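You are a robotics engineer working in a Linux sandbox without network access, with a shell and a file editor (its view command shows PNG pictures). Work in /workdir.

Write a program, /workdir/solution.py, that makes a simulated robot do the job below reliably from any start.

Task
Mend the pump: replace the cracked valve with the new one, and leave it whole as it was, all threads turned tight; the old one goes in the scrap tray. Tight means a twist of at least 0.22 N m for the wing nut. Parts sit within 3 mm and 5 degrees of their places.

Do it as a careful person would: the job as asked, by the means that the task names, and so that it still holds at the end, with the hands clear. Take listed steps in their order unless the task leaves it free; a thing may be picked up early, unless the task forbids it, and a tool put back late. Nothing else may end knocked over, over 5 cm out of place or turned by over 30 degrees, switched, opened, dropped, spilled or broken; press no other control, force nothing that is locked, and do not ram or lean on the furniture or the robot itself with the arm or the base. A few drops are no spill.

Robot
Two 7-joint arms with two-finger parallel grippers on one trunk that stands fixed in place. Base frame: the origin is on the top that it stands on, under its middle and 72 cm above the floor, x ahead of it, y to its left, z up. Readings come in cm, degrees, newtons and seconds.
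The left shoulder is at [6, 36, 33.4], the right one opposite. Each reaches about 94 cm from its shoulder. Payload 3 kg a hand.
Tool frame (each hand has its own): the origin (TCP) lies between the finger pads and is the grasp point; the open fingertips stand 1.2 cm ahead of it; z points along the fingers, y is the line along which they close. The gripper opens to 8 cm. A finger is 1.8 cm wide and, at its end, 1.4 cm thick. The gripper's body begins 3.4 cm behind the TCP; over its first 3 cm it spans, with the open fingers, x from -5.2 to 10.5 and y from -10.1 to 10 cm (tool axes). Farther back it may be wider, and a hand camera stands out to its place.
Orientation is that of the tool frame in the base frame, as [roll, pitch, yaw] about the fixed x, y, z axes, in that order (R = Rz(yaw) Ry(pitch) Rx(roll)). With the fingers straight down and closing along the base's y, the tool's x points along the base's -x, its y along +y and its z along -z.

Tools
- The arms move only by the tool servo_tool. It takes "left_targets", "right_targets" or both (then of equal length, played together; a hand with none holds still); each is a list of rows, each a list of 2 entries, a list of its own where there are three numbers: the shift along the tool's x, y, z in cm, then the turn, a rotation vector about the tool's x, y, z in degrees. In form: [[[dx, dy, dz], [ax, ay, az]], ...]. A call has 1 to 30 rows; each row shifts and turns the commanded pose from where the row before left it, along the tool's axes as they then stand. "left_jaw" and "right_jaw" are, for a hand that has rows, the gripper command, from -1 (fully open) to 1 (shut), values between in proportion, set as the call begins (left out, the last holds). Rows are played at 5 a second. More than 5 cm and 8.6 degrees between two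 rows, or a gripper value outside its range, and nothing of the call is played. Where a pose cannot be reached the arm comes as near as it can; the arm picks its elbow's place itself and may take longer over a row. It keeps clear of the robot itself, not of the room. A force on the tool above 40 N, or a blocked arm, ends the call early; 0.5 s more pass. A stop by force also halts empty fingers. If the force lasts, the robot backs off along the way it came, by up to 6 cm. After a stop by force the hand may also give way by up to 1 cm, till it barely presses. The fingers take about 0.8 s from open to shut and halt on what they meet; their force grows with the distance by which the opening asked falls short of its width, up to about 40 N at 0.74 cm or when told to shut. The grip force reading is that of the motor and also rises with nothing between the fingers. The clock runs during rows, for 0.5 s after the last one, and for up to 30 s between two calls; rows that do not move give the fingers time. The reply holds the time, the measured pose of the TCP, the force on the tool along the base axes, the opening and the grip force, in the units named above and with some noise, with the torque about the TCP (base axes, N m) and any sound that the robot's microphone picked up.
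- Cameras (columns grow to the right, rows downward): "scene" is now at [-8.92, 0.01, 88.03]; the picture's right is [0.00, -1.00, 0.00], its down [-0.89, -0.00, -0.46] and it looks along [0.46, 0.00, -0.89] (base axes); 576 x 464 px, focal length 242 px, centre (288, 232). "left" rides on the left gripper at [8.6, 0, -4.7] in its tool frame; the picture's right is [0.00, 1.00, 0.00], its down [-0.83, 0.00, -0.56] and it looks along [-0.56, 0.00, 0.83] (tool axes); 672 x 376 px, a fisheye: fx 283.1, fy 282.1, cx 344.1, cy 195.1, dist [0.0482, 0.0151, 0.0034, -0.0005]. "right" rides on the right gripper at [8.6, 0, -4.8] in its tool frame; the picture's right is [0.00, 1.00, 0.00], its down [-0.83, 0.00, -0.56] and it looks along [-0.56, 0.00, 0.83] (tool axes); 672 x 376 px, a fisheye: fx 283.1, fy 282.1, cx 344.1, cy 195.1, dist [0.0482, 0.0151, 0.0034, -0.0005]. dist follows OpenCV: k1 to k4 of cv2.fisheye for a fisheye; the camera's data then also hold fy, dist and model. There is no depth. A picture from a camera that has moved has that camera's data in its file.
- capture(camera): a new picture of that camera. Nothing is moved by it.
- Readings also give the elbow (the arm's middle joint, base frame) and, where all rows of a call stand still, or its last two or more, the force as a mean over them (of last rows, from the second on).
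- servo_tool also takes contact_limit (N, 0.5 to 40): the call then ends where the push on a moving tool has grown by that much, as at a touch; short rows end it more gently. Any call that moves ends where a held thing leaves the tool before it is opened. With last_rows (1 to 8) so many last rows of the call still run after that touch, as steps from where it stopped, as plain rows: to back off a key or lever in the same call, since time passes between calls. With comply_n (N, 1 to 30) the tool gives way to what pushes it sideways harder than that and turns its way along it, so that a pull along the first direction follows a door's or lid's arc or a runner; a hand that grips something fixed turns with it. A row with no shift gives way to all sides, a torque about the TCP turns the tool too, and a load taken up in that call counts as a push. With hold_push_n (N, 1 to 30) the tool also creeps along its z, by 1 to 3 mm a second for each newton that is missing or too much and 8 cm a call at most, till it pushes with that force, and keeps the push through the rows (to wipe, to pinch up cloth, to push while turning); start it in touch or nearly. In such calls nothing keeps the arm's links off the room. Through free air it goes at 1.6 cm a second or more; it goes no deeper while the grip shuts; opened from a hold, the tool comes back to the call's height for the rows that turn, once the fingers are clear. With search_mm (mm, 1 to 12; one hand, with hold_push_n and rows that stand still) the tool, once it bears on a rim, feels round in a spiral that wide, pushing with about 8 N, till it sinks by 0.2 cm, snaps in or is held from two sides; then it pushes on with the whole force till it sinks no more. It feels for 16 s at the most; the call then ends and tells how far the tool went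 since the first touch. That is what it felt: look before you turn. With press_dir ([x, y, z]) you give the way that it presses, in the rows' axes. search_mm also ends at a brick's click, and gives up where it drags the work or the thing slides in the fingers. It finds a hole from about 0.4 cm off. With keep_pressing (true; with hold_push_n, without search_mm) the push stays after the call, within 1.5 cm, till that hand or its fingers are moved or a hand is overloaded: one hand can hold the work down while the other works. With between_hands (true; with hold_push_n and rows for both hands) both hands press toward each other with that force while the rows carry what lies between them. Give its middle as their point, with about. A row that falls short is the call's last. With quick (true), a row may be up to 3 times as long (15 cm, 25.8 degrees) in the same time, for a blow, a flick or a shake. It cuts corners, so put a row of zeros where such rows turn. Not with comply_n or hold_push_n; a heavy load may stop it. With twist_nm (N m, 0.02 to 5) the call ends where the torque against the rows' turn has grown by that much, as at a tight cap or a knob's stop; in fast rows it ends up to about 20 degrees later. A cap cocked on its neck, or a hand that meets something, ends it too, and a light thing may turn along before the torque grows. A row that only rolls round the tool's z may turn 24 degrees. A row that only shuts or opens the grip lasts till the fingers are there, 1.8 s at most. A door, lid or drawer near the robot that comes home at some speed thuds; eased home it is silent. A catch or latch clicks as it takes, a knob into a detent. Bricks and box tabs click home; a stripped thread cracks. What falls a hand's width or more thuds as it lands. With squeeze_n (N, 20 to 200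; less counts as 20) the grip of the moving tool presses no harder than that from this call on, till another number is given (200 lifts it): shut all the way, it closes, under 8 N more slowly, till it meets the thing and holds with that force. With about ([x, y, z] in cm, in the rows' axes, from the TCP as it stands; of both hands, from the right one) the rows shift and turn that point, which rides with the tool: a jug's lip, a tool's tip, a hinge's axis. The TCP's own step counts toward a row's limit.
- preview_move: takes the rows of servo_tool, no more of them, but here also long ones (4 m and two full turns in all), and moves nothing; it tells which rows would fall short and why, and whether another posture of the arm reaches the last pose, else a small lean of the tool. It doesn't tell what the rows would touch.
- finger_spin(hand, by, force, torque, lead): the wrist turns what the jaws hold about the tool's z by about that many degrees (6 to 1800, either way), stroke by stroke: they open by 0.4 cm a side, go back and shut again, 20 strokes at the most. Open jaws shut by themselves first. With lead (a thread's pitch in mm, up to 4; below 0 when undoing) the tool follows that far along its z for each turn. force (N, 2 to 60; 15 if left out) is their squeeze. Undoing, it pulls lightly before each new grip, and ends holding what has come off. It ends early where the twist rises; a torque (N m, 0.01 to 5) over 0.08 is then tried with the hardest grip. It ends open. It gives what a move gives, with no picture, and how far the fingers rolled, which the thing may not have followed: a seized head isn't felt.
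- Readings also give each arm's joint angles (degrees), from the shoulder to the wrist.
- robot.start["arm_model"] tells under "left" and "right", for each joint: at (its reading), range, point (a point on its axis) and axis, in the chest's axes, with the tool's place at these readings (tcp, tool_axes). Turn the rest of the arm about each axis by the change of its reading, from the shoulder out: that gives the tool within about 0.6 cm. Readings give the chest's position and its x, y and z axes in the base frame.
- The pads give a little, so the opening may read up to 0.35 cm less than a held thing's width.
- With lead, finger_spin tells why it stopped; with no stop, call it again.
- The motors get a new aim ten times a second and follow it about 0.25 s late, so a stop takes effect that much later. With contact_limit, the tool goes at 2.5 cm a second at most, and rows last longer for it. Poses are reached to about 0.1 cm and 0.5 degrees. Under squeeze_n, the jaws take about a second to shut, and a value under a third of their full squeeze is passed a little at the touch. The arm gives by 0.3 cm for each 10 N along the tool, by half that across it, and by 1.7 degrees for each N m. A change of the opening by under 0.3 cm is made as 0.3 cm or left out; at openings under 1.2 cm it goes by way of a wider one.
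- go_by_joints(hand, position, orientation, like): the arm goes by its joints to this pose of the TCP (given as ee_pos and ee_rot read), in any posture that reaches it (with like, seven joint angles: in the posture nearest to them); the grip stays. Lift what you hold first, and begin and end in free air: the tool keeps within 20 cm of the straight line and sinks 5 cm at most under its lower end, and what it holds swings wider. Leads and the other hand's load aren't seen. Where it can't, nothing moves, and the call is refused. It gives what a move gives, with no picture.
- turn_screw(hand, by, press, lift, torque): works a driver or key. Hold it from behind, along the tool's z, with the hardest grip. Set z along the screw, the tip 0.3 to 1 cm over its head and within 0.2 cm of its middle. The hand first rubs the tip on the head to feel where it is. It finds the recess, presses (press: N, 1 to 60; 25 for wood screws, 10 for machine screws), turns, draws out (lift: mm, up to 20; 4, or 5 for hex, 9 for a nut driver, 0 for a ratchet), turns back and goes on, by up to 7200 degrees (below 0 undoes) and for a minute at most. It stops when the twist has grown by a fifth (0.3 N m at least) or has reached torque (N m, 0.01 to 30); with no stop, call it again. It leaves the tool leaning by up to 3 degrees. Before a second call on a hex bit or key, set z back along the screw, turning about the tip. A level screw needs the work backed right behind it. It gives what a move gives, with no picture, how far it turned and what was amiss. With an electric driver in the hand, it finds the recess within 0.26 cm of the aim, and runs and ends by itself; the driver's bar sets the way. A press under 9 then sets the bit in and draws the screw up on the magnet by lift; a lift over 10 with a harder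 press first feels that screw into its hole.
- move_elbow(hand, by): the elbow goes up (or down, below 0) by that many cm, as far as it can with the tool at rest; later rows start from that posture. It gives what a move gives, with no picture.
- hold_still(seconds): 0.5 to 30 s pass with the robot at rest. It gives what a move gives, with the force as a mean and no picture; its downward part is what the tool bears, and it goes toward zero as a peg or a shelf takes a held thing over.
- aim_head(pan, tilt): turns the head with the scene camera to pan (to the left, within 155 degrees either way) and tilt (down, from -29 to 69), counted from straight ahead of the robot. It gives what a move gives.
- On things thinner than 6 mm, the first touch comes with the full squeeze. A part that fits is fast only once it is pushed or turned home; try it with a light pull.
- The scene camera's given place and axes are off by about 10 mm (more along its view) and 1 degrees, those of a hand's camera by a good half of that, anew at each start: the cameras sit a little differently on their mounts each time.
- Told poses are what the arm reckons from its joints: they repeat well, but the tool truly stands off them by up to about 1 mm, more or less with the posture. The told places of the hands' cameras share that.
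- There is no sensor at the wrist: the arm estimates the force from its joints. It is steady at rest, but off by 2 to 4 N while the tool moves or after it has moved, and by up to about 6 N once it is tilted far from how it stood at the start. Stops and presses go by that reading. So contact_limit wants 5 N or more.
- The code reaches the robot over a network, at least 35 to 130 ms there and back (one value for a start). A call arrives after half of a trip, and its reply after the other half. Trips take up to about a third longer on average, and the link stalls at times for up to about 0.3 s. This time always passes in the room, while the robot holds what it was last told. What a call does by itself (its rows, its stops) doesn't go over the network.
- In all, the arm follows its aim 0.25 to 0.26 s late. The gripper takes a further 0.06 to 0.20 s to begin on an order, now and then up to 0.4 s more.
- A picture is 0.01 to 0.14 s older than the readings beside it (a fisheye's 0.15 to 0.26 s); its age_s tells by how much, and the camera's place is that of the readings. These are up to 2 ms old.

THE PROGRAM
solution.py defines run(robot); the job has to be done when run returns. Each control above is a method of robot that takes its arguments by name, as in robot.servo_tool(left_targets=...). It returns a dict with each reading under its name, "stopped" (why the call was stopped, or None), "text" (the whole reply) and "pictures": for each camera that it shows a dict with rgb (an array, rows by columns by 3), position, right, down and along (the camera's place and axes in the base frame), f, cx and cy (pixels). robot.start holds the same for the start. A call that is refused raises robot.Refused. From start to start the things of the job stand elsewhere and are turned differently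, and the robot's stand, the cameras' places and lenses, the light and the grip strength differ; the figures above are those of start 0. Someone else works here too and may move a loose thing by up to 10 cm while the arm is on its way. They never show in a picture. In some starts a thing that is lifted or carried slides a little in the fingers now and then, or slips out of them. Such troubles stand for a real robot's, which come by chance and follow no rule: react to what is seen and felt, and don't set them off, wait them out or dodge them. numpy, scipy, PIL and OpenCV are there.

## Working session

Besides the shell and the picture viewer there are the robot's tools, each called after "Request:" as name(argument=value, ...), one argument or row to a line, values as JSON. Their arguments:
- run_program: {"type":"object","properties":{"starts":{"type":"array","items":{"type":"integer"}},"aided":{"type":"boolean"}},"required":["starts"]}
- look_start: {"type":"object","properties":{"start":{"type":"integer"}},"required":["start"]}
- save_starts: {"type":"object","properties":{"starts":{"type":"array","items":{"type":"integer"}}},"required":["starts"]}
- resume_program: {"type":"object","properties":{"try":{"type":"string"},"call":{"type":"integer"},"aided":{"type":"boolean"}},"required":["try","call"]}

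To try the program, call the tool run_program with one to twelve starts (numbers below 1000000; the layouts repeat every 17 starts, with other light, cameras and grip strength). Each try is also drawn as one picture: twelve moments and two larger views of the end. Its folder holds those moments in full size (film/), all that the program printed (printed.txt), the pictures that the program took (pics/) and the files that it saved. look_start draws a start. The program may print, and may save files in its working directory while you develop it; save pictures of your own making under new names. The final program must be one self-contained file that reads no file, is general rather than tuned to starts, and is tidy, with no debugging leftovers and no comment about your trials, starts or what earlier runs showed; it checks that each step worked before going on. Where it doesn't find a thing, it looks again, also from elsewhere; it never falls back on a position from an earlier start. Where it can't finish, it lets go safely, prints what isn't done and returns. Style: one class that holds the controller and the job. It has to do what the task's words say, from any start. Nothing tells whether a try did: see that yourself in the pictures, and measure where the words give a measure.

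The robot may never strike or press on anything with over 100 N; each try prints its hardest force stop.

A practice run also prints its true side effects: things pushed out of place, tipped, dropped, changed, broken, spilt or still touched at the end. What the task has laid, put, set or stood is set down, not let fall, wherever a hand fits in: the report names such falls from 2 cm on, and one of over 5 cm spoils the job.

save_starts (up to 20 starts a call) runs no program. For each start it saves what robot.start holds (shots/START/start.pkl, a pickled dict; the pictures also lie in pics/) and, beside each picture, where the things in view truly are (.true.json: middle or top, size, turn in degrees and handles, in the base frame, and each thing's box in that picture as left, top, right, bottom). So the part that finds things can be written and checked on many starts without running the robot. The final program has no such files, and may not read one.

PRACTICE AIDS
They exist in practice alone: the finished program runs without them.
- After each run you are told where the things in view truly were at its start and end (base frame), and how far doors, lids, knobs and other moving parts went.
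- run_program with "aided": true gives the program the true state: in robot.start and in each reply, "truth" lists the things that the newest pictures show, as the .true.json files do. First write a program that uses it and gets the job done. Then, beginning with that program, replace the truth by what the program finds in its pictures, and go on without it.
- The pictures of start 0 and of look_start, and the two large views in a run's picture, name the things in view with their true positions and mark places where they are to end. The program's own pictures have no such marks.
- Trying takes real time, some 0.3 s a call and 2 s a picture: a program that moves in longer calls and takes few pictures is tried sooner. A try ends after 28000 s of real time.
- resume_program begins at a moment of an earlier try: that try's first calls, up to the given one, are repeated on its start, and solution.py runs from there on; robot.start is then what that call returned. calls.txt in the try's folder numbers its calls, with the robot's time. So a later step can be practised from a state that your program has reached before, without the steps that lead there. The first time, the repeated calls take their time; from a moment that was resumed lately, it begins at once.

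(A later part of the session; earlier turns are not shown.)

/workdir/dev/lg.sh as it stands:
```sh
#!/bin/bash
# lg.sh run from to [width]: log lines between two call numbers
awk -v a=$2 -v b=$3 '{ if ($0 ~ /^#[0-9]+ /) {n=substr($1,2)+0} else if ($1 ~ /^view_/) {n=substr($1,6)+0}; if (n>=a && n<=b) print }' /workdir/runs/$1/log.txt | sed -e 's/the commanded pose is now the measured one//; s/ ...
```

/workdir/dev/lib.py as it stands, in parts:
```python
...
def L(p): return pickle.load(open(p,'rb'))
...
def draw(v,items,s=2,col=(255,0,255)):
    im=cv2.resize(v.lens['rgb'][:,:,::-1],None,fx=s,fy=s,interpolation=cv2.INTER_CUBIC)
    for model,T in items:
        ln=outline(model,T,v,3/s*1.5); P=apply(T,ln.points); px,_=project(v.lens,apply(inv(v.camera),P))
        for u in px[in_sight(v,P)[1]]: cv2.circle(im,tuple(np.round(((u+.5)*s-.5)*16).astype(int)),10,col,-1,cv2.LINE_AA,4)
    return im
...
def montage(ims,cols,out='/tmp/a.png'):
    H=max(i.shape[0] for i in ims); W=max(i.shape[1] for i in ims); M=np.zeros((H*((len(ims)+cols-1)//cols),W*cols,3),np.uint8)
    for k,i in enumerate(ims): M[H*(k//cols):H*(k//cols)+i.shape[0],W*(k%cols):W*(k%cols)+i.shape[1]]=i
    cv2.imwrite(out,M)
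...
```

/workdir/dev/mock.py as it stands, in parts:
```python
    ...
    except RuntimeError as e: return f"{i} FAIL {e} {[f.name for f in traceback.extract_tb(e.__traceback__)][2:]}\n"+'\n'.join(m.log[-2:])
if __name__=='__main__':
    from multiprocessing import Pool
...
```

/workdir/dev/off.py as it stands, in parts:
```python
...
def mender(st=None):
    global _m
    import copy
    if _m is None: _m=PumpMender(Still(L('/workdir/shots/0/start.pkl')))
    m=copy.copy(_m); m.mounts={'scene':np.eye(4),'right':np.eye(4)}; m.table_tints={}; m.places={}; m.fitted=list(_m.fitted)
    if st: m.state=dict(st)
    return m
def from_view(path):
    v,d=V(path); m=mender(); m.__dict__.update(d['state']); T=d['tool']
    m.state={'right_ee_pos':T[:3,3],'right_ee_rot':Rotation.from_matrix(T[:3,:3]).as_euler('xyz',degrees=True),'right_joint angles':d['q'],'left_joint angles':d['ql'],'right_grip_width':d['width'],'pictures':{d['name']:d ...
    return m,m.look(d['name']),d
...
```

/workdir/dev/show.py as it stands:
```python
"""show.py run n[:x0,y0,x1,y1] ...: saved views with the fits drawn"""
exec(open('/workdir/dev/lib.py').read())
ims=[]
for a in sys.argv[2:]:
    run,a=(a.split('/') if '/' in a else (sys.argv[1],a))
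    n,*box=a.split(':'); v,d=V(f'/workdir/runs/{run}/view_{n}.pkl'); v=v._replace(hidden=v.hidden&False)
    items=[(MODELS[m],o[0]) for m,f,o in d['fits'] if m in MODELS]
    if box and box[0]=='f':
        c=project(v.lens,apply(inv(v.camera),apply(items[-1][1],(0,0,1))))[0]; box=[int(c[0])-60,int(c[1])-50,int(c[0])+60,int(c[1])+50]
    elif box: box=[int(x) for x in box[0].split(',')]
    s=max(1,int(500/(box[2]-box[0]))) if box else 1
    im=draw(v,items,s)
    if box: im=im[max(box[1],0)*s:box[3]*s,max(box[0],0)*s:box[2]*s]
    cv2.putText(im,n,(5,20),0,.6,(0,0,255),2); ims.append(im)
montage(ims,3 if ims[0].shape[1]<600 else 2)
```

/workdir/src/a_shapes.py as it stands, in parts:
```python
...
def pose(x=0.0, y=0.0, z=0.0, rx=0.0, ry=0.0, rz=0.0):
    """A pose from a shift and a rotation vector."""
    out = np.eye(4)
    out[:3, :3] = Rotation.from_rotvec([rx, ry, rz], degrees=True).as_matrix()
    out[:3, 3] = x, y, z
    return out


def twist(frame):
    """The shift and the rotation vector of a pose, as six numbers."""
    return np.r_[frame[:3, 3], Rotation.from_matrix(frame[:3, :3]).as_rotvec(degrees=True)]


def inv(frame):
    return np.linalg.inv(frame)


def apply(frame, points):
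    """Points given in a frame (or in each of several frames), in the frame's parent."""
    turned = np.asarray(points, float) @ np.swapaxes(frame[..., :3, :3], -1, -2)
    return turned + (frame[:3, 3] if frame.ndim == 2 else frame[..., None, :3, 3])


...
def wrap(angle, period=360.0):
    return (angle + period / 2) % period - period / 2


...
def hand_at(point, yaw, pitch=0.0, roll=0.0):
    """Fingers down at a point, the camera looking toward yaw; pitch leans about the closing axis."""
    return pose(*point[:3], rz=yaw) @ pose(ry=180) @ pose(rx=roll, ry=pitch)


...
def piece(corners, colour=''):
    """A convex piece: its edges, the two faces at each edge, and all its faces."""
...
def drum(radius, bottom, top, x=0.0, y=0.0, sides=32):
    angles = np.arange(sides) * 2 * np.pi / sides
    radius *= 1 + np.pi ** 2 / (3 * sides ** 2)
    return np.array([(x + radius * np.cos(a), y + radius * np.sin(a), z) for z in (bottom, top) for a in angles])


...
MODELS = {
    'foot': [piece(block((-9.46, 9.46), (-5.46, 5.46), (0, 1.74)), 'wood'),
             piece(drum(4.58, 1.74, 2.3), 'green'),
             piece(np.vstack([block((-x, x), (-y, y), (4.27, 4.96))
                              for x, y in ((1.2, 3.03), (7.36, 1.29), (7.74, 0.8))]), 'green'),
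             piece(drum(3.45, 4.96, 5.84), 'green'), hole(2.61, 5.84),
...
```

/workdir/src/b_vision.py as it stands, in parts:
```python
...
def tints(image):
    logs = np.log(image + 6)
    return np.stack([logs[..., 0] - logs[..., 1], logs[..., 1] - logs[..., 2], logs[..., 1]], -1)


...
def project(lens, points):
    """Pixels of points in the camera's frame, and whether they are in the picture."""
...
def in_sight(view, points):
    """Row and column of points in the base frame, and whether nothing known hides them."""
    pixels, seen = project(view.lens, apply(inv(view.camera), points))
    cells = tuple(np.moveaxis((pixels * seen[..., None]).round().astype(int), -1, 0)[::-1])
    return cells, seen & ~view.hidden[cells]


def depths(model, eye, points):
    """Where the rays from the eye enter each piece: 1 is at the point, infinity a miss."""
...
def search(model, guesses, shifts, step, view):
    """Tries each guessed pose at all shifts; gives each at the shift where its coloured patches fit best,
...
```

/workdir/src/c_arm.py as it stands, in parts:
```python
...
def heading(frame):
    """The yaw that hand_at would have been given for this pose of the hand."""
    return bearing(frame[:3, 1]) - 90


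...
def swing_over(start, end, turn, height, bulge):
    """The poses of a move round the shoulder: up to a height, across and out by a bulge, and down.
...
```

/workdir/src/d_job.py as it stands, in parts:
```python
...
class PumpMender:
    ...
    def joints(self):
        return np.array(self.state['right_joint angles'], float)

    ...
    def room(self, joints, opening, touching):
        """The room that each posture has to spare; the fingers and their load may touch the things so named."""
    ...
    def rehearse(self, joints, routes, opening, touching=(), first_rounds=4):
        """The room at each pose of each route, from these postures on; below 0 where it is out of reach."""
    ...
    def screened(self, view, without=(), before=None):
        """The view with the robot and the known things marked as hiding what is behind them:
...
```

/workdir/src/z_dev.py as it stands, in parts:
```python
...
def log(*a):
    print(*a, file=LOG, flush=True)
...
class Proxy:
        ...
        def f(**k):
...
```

```bash
cd /workdir && F() { sed -e 's/, /,/g; s/  */ /g; s/ q\[[^]]*\]//; s/the commanded pose is now the measured one//; s/(right hand)//; s/ Tz[-0-9.]*//; s/ scrap\[[^ ]*//; s/ tray\[[^ ]*//; s/ barrel\[[^ ]*//; s/ plunger\[[^ ]*//; s/ F\[[^]]*\]//'; }; sed -n 88,112p runs/019_start115/log.txt | F | cut -c1-170; ls runs/019_start115/view_* | tail -3;  python dev/show.py 019_start115 019_start104/178 019_start105/179 019_start102/327 $(ls runs/019_start115/view_* | sed 's/.*view_//; s/.pkl//' | sort -n | tail -1)
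```

```text
#73 115.4 take<pull_out<bring 1 {'right_jaw': 1} p[16.96,13.76,21.12] r[-179.9,0.1,-86.9] w1.58 g28.7 
#74 116.6 pull_out<bring<go 3 {'contact_limit': 8} p[16.94,13.73,22.16] r[-179.9,0.1,-86.9] w1.58 g29.1 
#75 117.7 move<pull_out<bring 2 p[16.98,13.76,25.09] r[-179.9,0.1,-86.9] w1.58 g28.8 
#77 120.3 approach<approach<reach 12 p[31.48,3.09,25.04] r[179.7,-0.1,-85.1] w0.0 g22.9 STOP stopped in row 6 : the held thing left the tool;  heard: thud | stopped in ro
!!! RuntimeError('the near nut slipped out of the fingers') ['bring:1289','put_aside:1105','reach:784','approach:1428','approach:774','travel:648','play:639','call:623']
#78 121.1 back_off<<module><_run_code 1 p[31.47,3.09,25.16] r[179.8,0.0,-85.2] w0.0 g22.3 
#79 122.5 go_by_joints<raise_elbow<back_off go_by_joints {'hand': 'right'} p[31.45,3.11,25.11] r[179.8,0.0,-85.2] w0.0 g22.9 
=== take out the near nut (snap_79) t=122.5 cpu=9
 view_81 right new[9.5,2.0,1.1]/-162/0 nut[17.0,26.4,20.1]/-90/0 nut[14.3,1.3,0.7]/131/114
 locate ? span (2,2,0) -> [ 33.67 4.12 0.82 14.14 -145.26 -94.46] score 0.01 share 0.16 cpu 0.4
 sight near nut NONE upset
 locate ? span (13,13,0) -> [ 22.54 12.28 0.81 54.66 -108.51 -121.25] score 0.03 share 0.78 cpu 2.5
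 sight near nut NONE upset
#83 128.6 approach<approach<outlooks 5 {'right_jaw': 1.0} p[32.19,-4.96,22.06] r[179.8,0.0,-85.2] w0.0 g22.8 
 reach [32.14 -4.91 22. ] yaw 95 lean [0. 0.] room 4.0 of 9 cpu 0.2
 view_86 right new[9.5,2.0,1.1]/-162/0 nut[17.0,26.4,20.1]/-90/0 nut[14.3,1.3,0.7]/131/114
 locate ? span (33,45,0) -> [ 14.15 1.47 0.8 94.08 -9.17 -41.1 ] score 0.59 share 0.87 cpu 10.5
 sight near nut [14.64 2.2 0.88] yaw -32 tilt 92 upset
 reach NONE of 8 best room -0.8
!!! RuntimeError('the arm has no clear way there') ['bring:1287','pick:1064','reach:786']
#87 141.4 back_off<<module><_run_code 1 p[32.19,-4.93,22.07] r[179.8,0.0,-85.2] w0.0 g22.3 
=== take out the near nut (snap_87) t=141.4 cpu=23
 reach NONE of 8 best room -0.8
!!! RuntimeError('the arm has no clear way there') ['bring:1287','pick:1064','reach:786']
#88 142.3 back_off<<module><_run_code 1 p[32.19,-4.93,22.07] r[179.8,0.0,-85.2] w0.0 g22.9 
runs/019_start115/view_81.pkl
runs/019_start115/view_86.pkl
runs/019_start115/view_9.pkl
```

View /tmp/a.png

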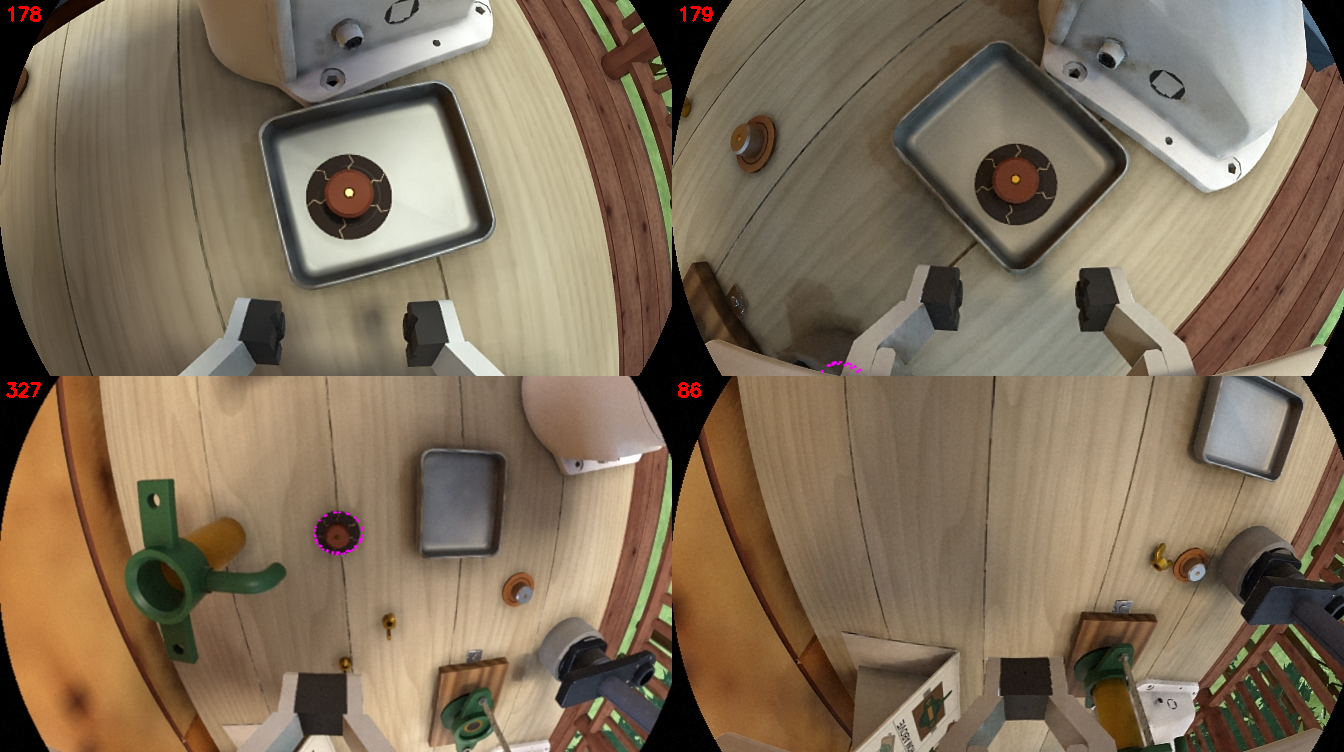

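```bash
cd /workdir && cat dev/lib.py | head -40; cat > dev/t1.py <<'E'
exec(open('/workdir/dev/off.py').read())
ims=[]
for p in ('019_start104/view_178','019_start105/view_179','019_start117/view_176','019_start102/view_327'):
    m,view,d=from_view(f'/workdir/runs/{p}.pkl')
    last=m.released['old valve']; print(p,twist(last).round(1),m.table_tints['right'].round(2))
    v=m.screened(view,['old valve','tray'],last)
    im=np.stack([view.colours['rubber'],view.colours['orange'],view.colours['rust']],-1)*255
    im[v.hidden]=im[v.hidden]*0.5+60
    ims.append(im.astype(np.uint8))
montage(ims,2)
E
python dev/t1.py
```

```text
import pickle,json,sys,glob,time
exec(''.join(open(f'/workdir/src/{n}.py').read() for n in ('a_shapes','b_vision','c_arm')))
np.set_printoptions(precision=2,suppress=True,linewidth=200)
def L(p): return pickle.load(open(p,'rb'))
def told(p):
    T=np.eye(4); T[:3,:3]=Rotation.from_matrix(np.column_stack([p['right'],p['down'],p['along']])).as_matrix(); T[:3,3]=p['position']; return T
def grid(*spans):
    return np.stack(np.meshgrid(*spans,indexing='ij'),-1).reshape(-1,len(spans))
def mkview(p,mount=np.eye(4),clouds=(),table=None):
    im=cv2.GaussianBlur(p['rgb'].astype(np.float32),(0,0),0.6); C=told(p)@mount
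    v=View(p,C,im,None,(),shadow_mask(p,C,clouds))
    if table is None:
        cells,seen=in_sight(v,grid(np.arange(0,46,1.),np.arange(-40,20,1.),[0]))
        table=np.median(tints(im[cells][seen]),0)
    return v._replace(colours=colour_chances(im,table,25 if 'dist' in p else 7)),table
def draw(v,items,s=2,col=(255,0,255)):
    im=cv2.resize(v.lens['rgb'][:,:,::-1],None,fx=s,fy=s,interpolation=cv2.INTER_CUBIC)
    for model,T in items:
        ln=outline(model,T,v,3/s*1.5); P=apply(T,ln.points); px,_=project(v.lens,apply(inv(v.camera),P))
        for u in px[in_sight(v,P)[1]]: cv2.circle(im,tuple(np.round(((u+.5)*s-.5)*16).astype(int)),10,col,-1,cv2.LINE_AA,4)
    return im
PAL={'table':(180,200,200),'green':(0,200,0),'wood':(30,80,140),'brass':(0,230,255),'orange':(0,120,255),'rust':(0,0,200),'rubber':(120,0,120),'steel':(255,120,0),'paper':(255,255,255)}
def classes(v): return sum(v.colours[k][...,None]*np.array(c) for k,c in PAL.items() if k in v.colours).astype(np.uint8)
def montage(ims,cols,out='/tmp/a.png'):
    H=max(i.shape[0] for i in ims); W=max(i.shape[1] for i in ims); M=np.zeros((H*((len(ims)+cols-1)//cols),W*cols,3),np.uint8)
    for k,i in enumerate(ims): M[H*(k//cols):H*(k//cols)+i.shape[0],W*(k%cols):W*(k%cols)+i.shape[1]]=i
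    cv2.imwrite(out,M)
def things(i):
    d={}
    for t in json.load(open(f'/workdir/shots/{i}/pics/000_scene.true.json'))['things']: d.setdefault(t['name'],t)
    return d
PUMP=MODELS['foot']+placed(MODELS['barrel'],pose(z=5.4))+placed(MODELS['plunger'],pose(z=9.9))
def robot_clouds(st):
    out=list(MAST)
    for h,M in(('right',np.eye(4)),('left',MIRROR)):
        c=ball_centres(M@link_frames(st[h+'_joint angles'])); out+=[p+r*BALL_CORNERS for p,r,l in zip(c,BALL_RADIUS,BALL_LINK)]
    return out
def clouds(model,T): return [apply(T,p.corners) for p in model]
def spots(x0,x1,y0,y1,s): return grid(np.arange(x0,x1+.01,s),np.arange(y0,y1+.01,s),[0])
def toolT(p):
019_start104/view_178 [  5.9 -20.5   2.  -34.5  21.3  31.1] [0.12 0.22 4.77]
019_start105/view_179 [  2.3 -20.3   2.  -44.6   1.1  88.8] [0.09 0.21 4.74]
019_start117/view_176 [  8.9 -16.2   1.7 -25.7  16.   32. ] [0.12 0.21 4.7 ]
019_start102/view_327 [ 35.4 -21.   22.3 -11.8   5.8  42.8] [0.16 0.22 4.73]
```

View /tmp/a.png

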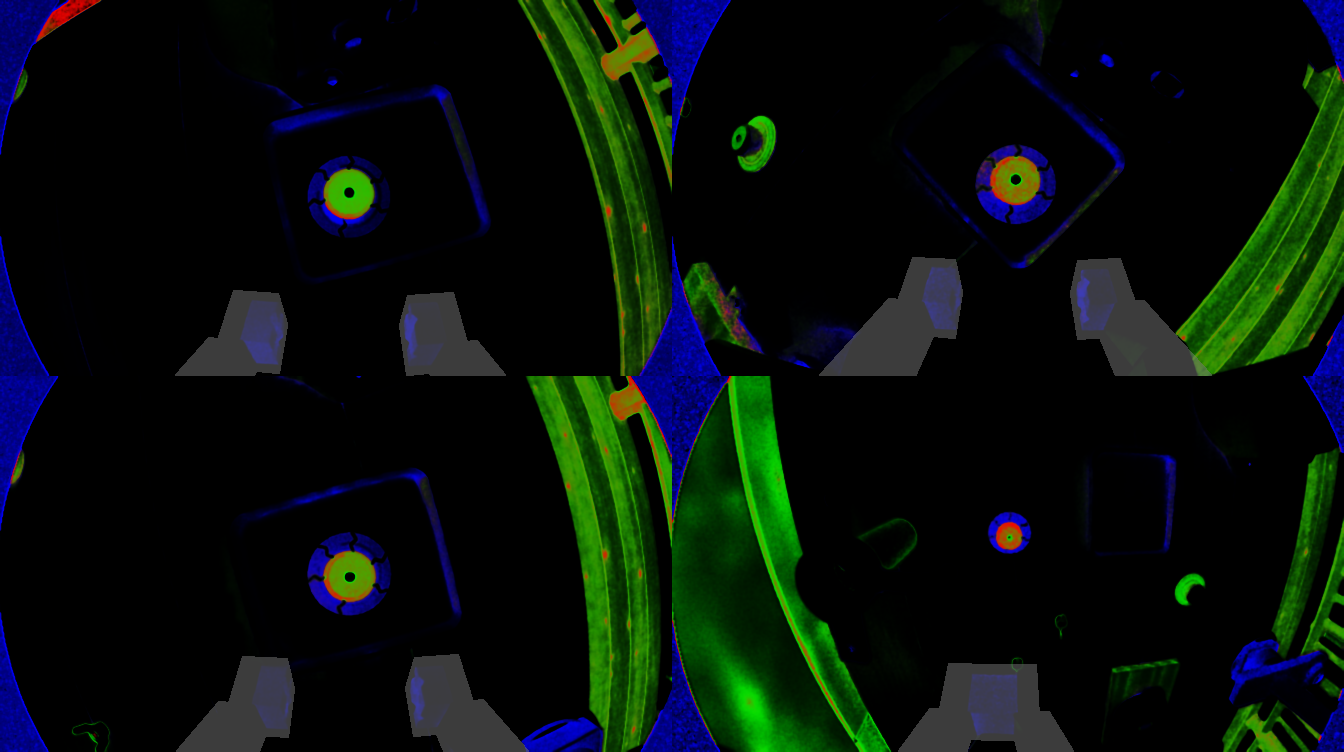

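```bash
cd /workdir && export OMP_NUM_THREADS=1; cat > dev/t2.py <<'E'
exec(open('/workdir/dev/off.py').read())
R={'rust':[], 'rubber':[], 'orange':[]}
for p in sorted(glob.glob('/workdir/runs/019_*/view_*.pkl')):
    d=L(p); tr={t['name']:t for t in d['truth']}
    for nm,key in (('cracked valve','old valve'),('new valve','new valve')):
        t=tr.get(nm)
        if not t or t.get('tilt',0)>3 or t['centre'][2]>2 or d['name']!='right': continue
        T=pose(*(np.array(t['centre'])-(0,0,1.1)))
        if np.linalg.norm(T[:3,3]-d['camera'][:3,3])>32: continue
        m,view,_=from_view(p); v=m.screened(view,['old valve','new valve','tray'],T); eye=(inv(T)@v.camera)[:3,3]
        for col,P in ((('rust',np.r_[drum(.8,2.04,2.04),drum(1.32,1.,1.4)]),('rubber',drum(2.15,.36,.36))) if key=='old valve' else (('orange',drum(2.15,.36,.36)),)):
            P=P[depths(MODELS[key],eye,P).min(0)>0.998]; c,s=in_sight(v,apply(T,P))
            if s.sum()>20: R[col].append(np.median(tints(v.image[c][s])-m.table_tints['right'],0))
for k,v in R.items(): v=np.array(v); print(k,len(v),np.percentile(v,[3,20,50,80,97],axis=0).T.round(2).tolist())
E
python dev/t2.py
cat > dev/t3.py <<'E'
exec(open('/workdir/dev/off.py').read())
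import re
def at_snap(run,n):
    m=mender(); s=L(f'/workdir/runs/{run}/snap_{n}.pkl'); m.__dict__.update(s)
    ls=[l for l in open(f'/workdir/runs/{run}/log.txt') if re.match(r'#\d+ [\d.]+ .* p\[',l) and int(l.split()[0][1:])<=n]; l=ls[-1]
    g=lambda k:[float(x) for x in re.search(rf' {k}\[([^]]*)\]',l).group(1).replace(',',' ').split()]
    vs=sorted((int(re.search(r'view_(\d+)',p).group(1)),p) for p in glob.glob(f'/workdir/runs/{run}/view_*.pkl')); d=L([p for k,p in vs if k<=n][-1])
    m.state={'right_ee_pos':g('p'),'right_ee_rot':g('r'),'right_joint angles':g('q'),'left_joint angles':d['ql'],'right_grip_width':float(re.search(r' w([\d.]+)',l).group(1))}
    return m
if __name__=='__main__':
  for run,n in (('019_start103',191),('019_start113',179)):
    m=at_snap(run,n); print(twist(m.tool),heading(m.tool),m.joints,m.room(m.joints[None],m.width,()))
    target=hand_at((17.4,-2.5,8.35),100)
    for h in (12,19,26,33):
      for b in (0,12):
        w=swing_over(m.tool,target,wrap(100-heading(m.tool)),h,b); print(h,b,m.rehearse(m.joints[None],[w],m.width)[0].round(1))
E
python dev/t3.py
```

```text
rust 11 [[0.43, 0.45, 0.46, 0.48, 0.5], [0.03, 0.07, 0.09, 0.12, 0.14], [-0.83, -0.67, -0.65, -0.61, -0.47]]
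rubber 11 [[0.05, 0.06, 0.08, 0.09, 0.1], [-0.15, -0.1, -0.09, -0.07, -0.05], [-1.33, -1.17, -1.09, -0.96, -0.9]]
orange 64 [[0.31, 0.32, 0.34, 0.36, 0.38], [0.3, 0.34, 0.35, 0.39, 0.41], [-0.72, -0.54, -0.36, -0.19, -0.08]]
[ -2.13 -16.68   8.3  144.26 -59.63  52.09] -225.08487805902695 [121.   2.  -2. 164. -12.  54.  -6.] [1.84]
12 0 [ 1.7  0.2 -2.8 -4.  -2.4  0.4  2.5  2.8  2.1  3.6  4.   1.6]
12 12 [ 1.7 -1.  -1.9 -4.2 -3.9 -3.7 -4.  -4.3 -3.9 -4.1 -3.2 -2.3 -1.4 -1.7  0.5  2.9  4.   1.6]
19 0 [ 1.7  1.9  2.1 -0.8 -3.5 -3.6 -1.   1.8  3.6  4.   4.   4.   4.   4.   4.   1.6]
19 12 [ 1.7  1.9  2.1 -0.4 -2.9 -4.1 -4.3 -3.9 -4.4 -4.  -4.4 -2.6 -0.8  1.   0.6  0.8  2.1  4.   4.   4.   4.   1.6]
26 0 [ 1.7  2.   1.8  1.2 -1.7 -3.7 -2.4  0.3  3.1  4.   4.   4.   4.   4.   4.   4.   4.   4.   1.6]
26 12 [ 1.7  2.   1.8  1.2 -1.5 -4.  -4.2 -3.9 -4.  -4.6 -4.4 -3.2 -1.3  0.6  2.5  4.   4.   4.   4.   4.   4.   4.   4.   4.   1.6]
33 0 [ 1.7  1.9  2.   1.4  0.8  0.3 -2.2 -3.2 -1.2  1.7  4.   4.   4.   4.   4.   4.   4.   4.   4.   4.   4.   4.   1.6]
33 12 [ 1.7  1.9  2.   1.4  0.8  0.3 -2.6 -4.4 -4.4 -2.9 -3.6 -4.7 -3.8 -1.9  0.1  2.   4.   4.   4.   4.   4.   4.   4.   4.   4.   4.   4.   4.   1.6]
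[ 18.09  -2.75  11.81  66.51 167.14  -0.41] -43.40069813311853 [ 146.  -41.  -90.  159.  -67.   46. -201.] [2.07]
12 0 [-9. -9. -9. -9. -9. -9. -9. -9. -9. -9. -9. -9. -9. -9. -9. -9. -9. -9. -9. -9.]
12 12 [-9. -9. -9. -9. -9. -9. -9. -9. -9. -9. -9. -9. -9. -9. -9. -9. -9. -9. -9. -9.]
19 0 [-9. -9. -9. -9. -9. -9. -9. -9. -9. -9. -9. -9. -9. -9. -9. -9. -9. -9. -9. -9. -9. -9. -9.]
19 12 [-9. -9. -9. -9. -9. -9. -9. -9. -9. -9. -9. -9. -9. -9. -9. -9. -9. -9. -9. -9. -9. -9. -9.]
26 0 [-9. -9. -9. -9. -9. -9. -9. -9. -9. -9. -9. -9. -9. -9. -9. -9. -9. -9. -9. -9. -9. -9. -9. -9. -9. -9.]
26 12 [-9. -9. -9. -9. -9. -9. -9. -9. -9. -9. -9. -9. -9. -9. -9. -9. -9. -9. -9. -9. -9. -9. -9. -9. -9. -9.]
33 0 [-9. -9. -9. -9. -9. -9. -9. -9. -9. -9. -9. -9. -9. -9. -9. -9. -9. -9. -9. -9. -9. -9. -9. -9. -9. -9. -9. -9. -9. -9.]
33 12 [-9. -9. -9. -9. -9. -9. -9. -9. -9. -9. -9. -9. -9. -9. -9. -9. -9. -9. -9. -9. -9. -9. -9. -9. -9. -9. -9. -9. -9. -9.]
```

```bash
cd /workdir && cat > dev/f.sh <<'E'
#!/bin/bash
# f.sh run from to [width]: compact log
/workdir/dev/lg.sh $1 $2 $3 999 | sed -e 's/ Tz[-0-9.]*//; s/ barrel\[[^ ]*//; s/ plunger\[[^ ]*//; s/ F\[[^]]*\]//; s/approach<approach<//; s/go_by_joints<//; s/ go_by_joints {.hand.: .right.}//; s/ g[0-9.]* q/ q/; s/ cpu [0-9.]*//; s/.right_jaw.: /jaw/; s/.contact_limit.: /lim/' | cut -c1-${4:-160}
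E
chmod +x dev/f.sh; dev/f.sh 019_start113 150 182 | grep -v "view_\|locate"; dev/f.sh 019_start103 160 191 | grep -v "view_\|locate"
```

```text
#150 215.7 move<settle<take 1 p[17.0,15.11,24.48] r[-179.7,-0.1,-48.5] w3.76 q[ 75 2 3 130 0 48 -53] 
#151 217.9 move<take<pull_out 8 p[16.89,14.99,10.41] r[179.8,0.1,-48.5] w3.76 q[ 74 18 4 133 -2 29 -52] 
#152 219.6 move<take<pull_out 4 {lim12} p[16.98,15.01,7.29] r[179.9,0.0,-48.0] w3.76 q[ 73 23 4 132 -3 25 -52] 
#153 220.7 take<pull_out<bring 1 {jaw1} p[16.98,15.01,7.3] r[179.9,0.1,-48.0] w2.49 q[ 73 23 4 132 -3 25 -52] 
#154 221.9 pull_out<bring<go 3 {lim25} p[16.97,15.09,8.43] r[179.9,0.1,-48.0] w2.49 q[ 73 21 4 133 -3 26 -52] 
#155 224.0 move<pull_out<bring 8 p[16.85,14.94,24.34] r[179.8,0.1,-47.9] w2.49 q[ 71 2 7 130 0 48 -54] 
#157 228.7 reach 18 p[9.71,-19.85,11.75] r[-179.6,-40.0,-90.3] w2.49 q[ 69 -13 14 171 -2 61 -6] 
 reach [ 9.76 -19.9 3.81] yaw 90 lean [-0. 40.] room 1.3 of 720
 sight tray [ 8.91 -20.73 0. ] yaw -1 tilt 0 
#162 231.7 reach 3 p[8.96,-19.65,11.81] r[179.8,-40.1,-90.0] w2.49 q[ 70 -13 15 171 -1 61 -6] 
 reach [ 8.95 -19.64 3.81] yaw 90 lean [-0. 40.] room 1.3 of 720
 sight tray [ 8.89 -20.71 0. ] yaw -0 tilt 0 
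 load expected at [ 8.97 -21.08 10. -37.82 16.71 45.67]
 load moved in hand by [ 0.02 0.07 -0.09 -0.26 0.23 -0.49]
#168 235.9 move<set_down<scrap 5 p[9.08,-19.62,4.71] r[-179.5,-39.6,-90.4] w2.49 q[ 67 7 14 169 -10 44 2] 
#169 237.5 set_down<scrap<bring 5 {lim6} p[9.07,-19.7,3.7] r[-179.1,-39.6,-91.1] w2.49 q[ 67 10 14 168 -12 42 4] 
#170 238.8 set_jaws<let_go<set_down 1 {jaw-0.07} p[9.0,-19.71,3.71] r[-179.1,-39.6,-91.1] w4.29 q[ 67 10 14 168 -12 42 4] 
#171 240.0 move<let_go<set_down 3 p[8.97,-15.88,8.32] r[-179.1,-39.6,-91.0] w4.29 q[ 67 1 17 164 -5 54 0] 
 sight old valve [ 8.94 -19.98 0. ] yaw 40 tilt 0 
=== put in the new valve (snap_173) t=241.0 cpu=17
#175 249.7 reach 30 {jaw0.05} p[14.16,-6.92,43.26] r[-179.8,-13.9,56.6] w3.79 q[ 117 -65 -26 151 -33 82 -131] 
#176 254.4 reach 21 {jaw0.05} p[18.07,-2.74,8.24] r[-179.7,0.3,136.7] w3.79 q[ 151 -63 -99 156 -86 62 -193] 
#177 255.6 raise_elbow<approach p[18.08,-2.72,8.26] r[-179.8,0.2,136.6] w3.79 q[ 153 -50 -100 156 -80 50 -194] 
#178 256.7 raise_elbow<approach p[18.08,-2.7,8.26] r[-179.8,0.2,136.6] w3.79 q[ 157 -37 -102 157 -72 39 -198] 
 reach NONE of 1261 best room 3.1
!!! RuntimeError('the arm has no clear way there') ['bring:1287','pick:1064','reach:786']
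#179 261.1 back_off<<module><_run_code 2 p[18.09,-2.75,11.81] r[-179.8,0.2,136.6] w3.79 q[ 146 -41 -90 159 -67 46 -201] 
=== put in the new valve (snap_179) t=261.1 cpu=22
#181 263.5 reach 3 {jaw0.05} p[18.15,-2.64,8.31] r[-179.8,0.2,136.6] w3.79 q[ 156 -40 -102 157 -74 41 -197] 
#182 264.5 raise_elbow<approach p[18.12,-2.64,8.32] r[-179.8,0.2,136.6] w3.79 q[ 158 -32 -103 158 -68 34 -200] 
 reach NONE of 1261 best room 3.1
!!! RuntimeError('the arm has no clear way there') ['bring:1287','pick:1064','reach:786']
#161 238.0 reach 25 p[6.28,-18.99,11.56] r[-179.9,-39.7,-104.9] w2.5 q[ 72 -12 13 170 9 61 1] 
 reach [ 6.32 -18.93 3.76] yaw 75 lean [-0. 40.] room 0.7 of 720
 sight tray NONE 
 sight tray NONE 
 reach NONE of 9 best room -9.0
#166 246.4 outlooks 29 p[11.64,-18.93,33.96] r[-179.9,-0.1,14.6] w2.5 q[100 -84 -20 170 -20 93 -98] 
#167 247.6 raise_elbow<approach p[11.59,-18.93,33.98] r[-179.9,0.0,14.5] w2.5 q[ 85 -80 -10 170 -10 90 -111] 
#168 248.7 raise_elbow<approach p[11.59,-18.95,33.96] r[-179.9,0.0,14.5] w2.5 q[ 73 -79 -1 171 -1 88 -122] 
 reach [ 11.68 -19. 34. ] yaw 195 lean [ 0. -0.] room 3.1 of 9
 sight tray [ 3.45 -21.12 0. ] yaw 1 tilt 0 
#173 256.6 reach 23 p[0.65,-19.27,11.77] r[-179.5,-40.0,-45.2] w2.5 q[ 50 -64 93 166 49 82 -58] 
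#174 257.9 raise_elbow<approach p[0.66,-19.24,11.76] r[-179.5,-40.0,-45.2] w2.47 q[ 51 -48 87 168 38 72 -48] 
#175 259.0 raise_elbow<approach p[0.65,-19.22,11.75] r[-179.6,-40.0,-45.1] w2.47 q[ 54 -34 79 170 25 64 -37] 
#176 260.1 raise_elbow<approach p[0.67,-19.27,11.74] r[-179.6,-40.1,-45.1] w2.47 q[ 62 -23 65 170 12 60 -26] 
#177 261.4 raise_elbow<approach p[0.64,-19.26,11.78] r[-179.5,-40.0,-45.1] w2.47 q[ 75 -17 49 171 2 60 -19] 
#178 262.6 raise_elbow<approach p[0.64,-19.27,11.74] r[-179.6,-40.1,-45.2] w2.47 q[ 88 -14 33 171 -4 60 -14] 
#179 263.8 raise_elbow<approach p[0.64,-19.28,11.75] r[-179.6,-40.1,-45.2] w2.47 q[101 -12 19 171 -8 60 -10] 
#180 265.2 raise_elbow<approach p[0.63,-19.27,11.75] r[-179.5,-40.0,-45.2] w2.47 q[123 -12 -6 170 -14 61 -6] 
 reach [ 0.57 -19.27 3.76] yaw 135 lean [-0. 40.] room 0.9 of 720
 sight tray [ 3.83 -20.8 0. ] yaw 0 tilt 0 
 load expected at [ 1.77 -20.39 10. -44.67 0.52 88.64]
 load moved in hand by [-0. -0.06 -0.03 0.45 0.26 -0.13]
#186 269.4 move<set_down<scrap 5 p[0.57,-19.29,4.75] r[179.8,-39.6,-45.4] w2.47 q[121 7 -5 168 -16 44 -3] 
#187 271.0 set_down<scrap<bring 5 {lim6} p[0.57,-19.39,3.72] r[179.4,-40.0,-45.1] w2.47 q[121 10 -5 168 -16 42 -3] 
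#188 272.1 set_jaws<let_go<set_down 1 {jaw-0.07} p[0.58,-19.37,3.7] r[179.4,-39.9,-44.7] w4.29 q[121 10 -5 168 -16 42 -3] 
#189 273.3 move<let_go<set_down 3 p[-2.13,-16.68,8.3] r[179.4,-39.9,-44.7] w4.29 q[121 2 -2 164 -12 54 -6] 
 sight old valve [ 1.74 -20.61 0. ] yaw 85 tilt 0 
=== put in the new valve (snap_191) t=274.3 cpu=22
 reach NONE of 1261 best room 3.1
!!! RuntimeError('the arm has no clear way there') ['bring:1287','pick:1064','reach:786']
```

```bash
cd /workdir && cat dev/mock.py; cat dev/sub.py
```

```text
"""kinematic mock: checks planning only"""
import sys,json,pickle,time,traceback,inspect
exec(''.join(open(f'/workdir/src/{n}.py').read() for n in ('a_shapes','b_vision','c_arm','d_job')))
np.set_printoptions(precision=1,suppress=True,linewidth=200)
def things(i):
    d={}
    for t in json.load(open(f'/workdir/shots/{i}/pics/000_scene.true.json'))['things']: d.setdefault(t['name'],t)
    return d
class Robot:
    class Refused(Exception): pass
    def __init__(s,i):
        s.start=pickle.load(open(f'/workdir/shots/{i}/start.pkl','rb')); s.q=np.array(s.start['right_joint angles']); s.ql=s.start['left_joint angles']; s.w=8; s.t=0; s.lim=np.array(s.start['arm_model']['right']['range']); s.next_w=0; s.tz=0
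    def out(s,stopped=None):
        T=link_frames(s.q)[8]
        return {'right_ee_pos':T[:3,3],'right_ee_rot':Rotation.from_matrix(T[:3,:3]).as_euler('xyz',degrees=True),'right_joint angles':s.q,'left_joint angles':s.ql,'right_grip_width':s.w,'stopped':stopped,'text':'','right_contact_force':[0,0,0],'right_ft_torque':[0,0,s.tz],'right_finger_force':0}
    def servo_tool(s,right_targets,right_jaw=None,**k):
        T=link_frames(s.q)[8]; assert len(right_targets)<=30
        for a,b in right_targets:
            assert np.linalg.norm(a)<=5 and np.linalg.norm(b)<=8.6,(a,b)
            T=T@pose(*a,*b); s.q=follow(s.q[None],T[None],s.lim,4)[0][0]; s.t+=.2
        s.t+=.6; s.tz+=.1
        if right_jaw is not None: s.w=max(4*(1-right_jaw),s.next_w if right_jaw==1 else 0); s.tz=0
        return s.out()
    def preview_move(s,**k): return {'text':'ok'}
    def hold_still(s,**k): s.t+=.5; return s.out()
    def go_by_joints(s,hand,position,orientation,like):
        if hand=='left': s.ql=like
        else: s.q=np.array(like); s.nj=getattr(s,'nj',0)+1
        s.t+=3; return s.out()
class M(PumpMender):
    def __init__(s,i):
        super().__init__(Robot(i)); s.d=things(i); s.i=i; s.log=[]; s.rng=np.random.default_rng(i); s.asides=0
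    def look(s,camera='right'): return None
    def survey(s):
        d=s.d; s.place_pump(pose(*d['pump plunger']['centre'][:2],0,rz=90)); s.park_left_arm(s.seat('far nut'))
        for n in NUTS: s.places[n]=up(s.places[n],-.72)
        for yaw in (70,160,115):
            above=s.places['foot'][:3,3]
            s.reach([[hand_at(above+(0,0,34),yaw+turn)@pose(x=back)] for back in(4,8,12) for turn in(0,-15,15)],0.5*np.arange(9),8.0)
        s.places['leaflet']=pose(*d['leaflet']['centre'][:2],0,rz=d['leaflet']['yaw']+180); s.places['new valve']=pose(*d['new valve']['centre'][:2],rz=d['new valve']['yaw']+180); s.places['tray']=pose(*d['scrap']['top'][:2],0,rz=d['scrap']['yaw'])
        s.bare=lattice((10,27,0),1)+(34,-17,0)
    def sight_pump(s,v): pass
    def sight_load(s,v): pass
    def sight_seat(s,name,v):
        if name in s.released: s.places[name]=s.released[name]
        return True
    def crank(s,hand,start,end,*a,**k):
        r=super().crank(hand,start,end,*a,**k); n=min(NUTS,key=lambda n:np.linalg.norm((s.seat(n)-hand)[:2,3]))
        s.places[n]=pose(*s.seat(n)[:2,3],19.62 if end>start else 18.9,rz=heading(hand)+360*end+np.sign(end-start)*(35+s.rng.uniform(-15,15))); return r
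    def sight(s,name,*a):
        if name in s.released:
            T=s.released[name]; t=tilt_of(T); c=apply(T,s.skins[name].mean(0))*(1,1,0); ax=bearing(T[:3,2])+90
            if t<{'nut':38,'valve':75}.get(kind(name),8): s.places[name]=s.resting(name,pose(rz=bearing(T[:3,0])),c); s.upset.discard(name)
            else: r=min(FALLEN[kind(name)].rests,key=lambda r:abs(r[0]-t)); s.places[name]=s.resting(name,pose(rz=ax)@pose(rx=r[0])@pose(rz=r[1]),c)
        return True
    def take(s,name,goal,jaws):
        s.robot.next_w=jaws.width; g=super().take(name,goal,jaws); s.robot.next_w=0; return g
    def put_aside(s): s.asides+=1; super().put_aside()
    def approach(s,routes,costs,opening,touching=(),**k):
        t=time.time(); who=[f.function for f in inspect.stack(0)[1:4] if f.function!='reach'][0]
        i=super().approach(routes,costs,opening,touching,**k)
        if i is None: s.log.append(f'   {who:10s} {str(s.held):9s} NONE best room {s.rooms_along(routes,opening,touching).max():.1f}')
        else:
            g=min(routes[i],key=lambda T:round(T[2,3],2)); r=s.rehearse(s.joints[None],[routes[i]],opening,touching).min()
            s.log.append(f'   {who:10s} {str(s.held):9s} {g[:3,3]} yaw {heading(g)%360:.0f}->{heading(routes[i][-1])%360:.0f} lean {twist(inv(hand_at((0,0,0),heading(g)))@g)[3:5]} room {r:.1f} q {s.joints.round()} t {s.robot.t:.0f} cpu {time.time()-t:.1f}')
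            s.q3=max(getattr(s,'q3',0),abs(s.joints[2])); s.worst=min(getattr(s,'worst',9),r)
        if '-v' in sys.argv: print(s.log.pop(),flush=True)
        return i
def one(i):
    m=M(i)
    try:
        for w,f in m.steps(): f()
        return f"{i} ok {round(m.robot.t)} worst {m.worst:.1f} reposes {getattr(m.robot,'nj',0)} qmax3 {m.q3:.0f} asides {m.asides} none {[l.split()[0] for l in m.log if 'NONE' in l]} cpu {time.process_time():.0f}"
    except RuntimeError as e: return f"{i} FAIL {e} {[f.name for f in traceback.extract_tb(e.__traceback__)][2:]}\n"+'\n'.join(m.log[-2:])
if __name__=='__main__':
    from multiprocessing import Pool
    ids=[int(a) for a in sys.argv[1:] if a!='-v']
    for r in (Pool(2,maxtasksperchild=1).map(one,ids,1) if len(ids)>1 else map(one,ids)): print(r)
def sub(path, *pairs):
    s=open(path).read()
    for a,b in zip(pairs[::2],pairs[1::2]):
        assert s.count(a)==1,(s.count(a),a)
        s=s.replace(a,b)
    open(path,'w').write(s)
J='/workdir/src/d_job.py'; A='/workdir/src/a_shapes.py'; B='/workdir/src/b_vision.py'; C='/workdir/src/c_arm.py'; Z='/workdir/src/z_dev.py'
```

```bash
cd /workdir && export OMP_NUM_THREADS=1; cat > dev/t4.py <<'E'
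exec(open('/workdir/dev/off.py').read())
ims=[]
TR=[piece(np.vstack([drum(0.9,2.1,2.15,x,y,16) for x in(-5.05,5.05) for y in(-4,4)]+[drum(0.9,0,0.05,x,y,16) for x in(-4.5,4.5) for y in(-3.45,3.45)]),'steel')]
for p in ('019_start104/view_178','019_start102/view_327','019_start102/view_182','019_start115/view_86'):
    m,view,d=from_view(f'/workdir/runs/{p}.pkl'); t=[t for t in d['truth'] if t['name']=='scrap'][0]
    T=pose(*t['top'][:2],0,rz=t['yaw']); print([x for x in d['truth'] if 'scrap' in x['name']][-1].get('size'))
    c=project(view.lens,apply(inv(view.camera),T[:3,3]))[0].astype(int); r=125 if '178' in p else 75; s=2 if r>100 else 4
    im=draw(view._replace(hidden=view.hidden&False),[(TR,T)],s); ims.append(im[max(c[1]-r,0)*s:(c[1]+r)*s,(c[0]-r)*s:(c[0]+r)*s])
montage(ims,2)
E
python dev/t4.py
```

```text
[12.0, 10.0, 2.2]
[12.0, 10.0, 2.2]
[12.0, 10.0, 2.2]
[12.0, 10.0, 2.2]
```

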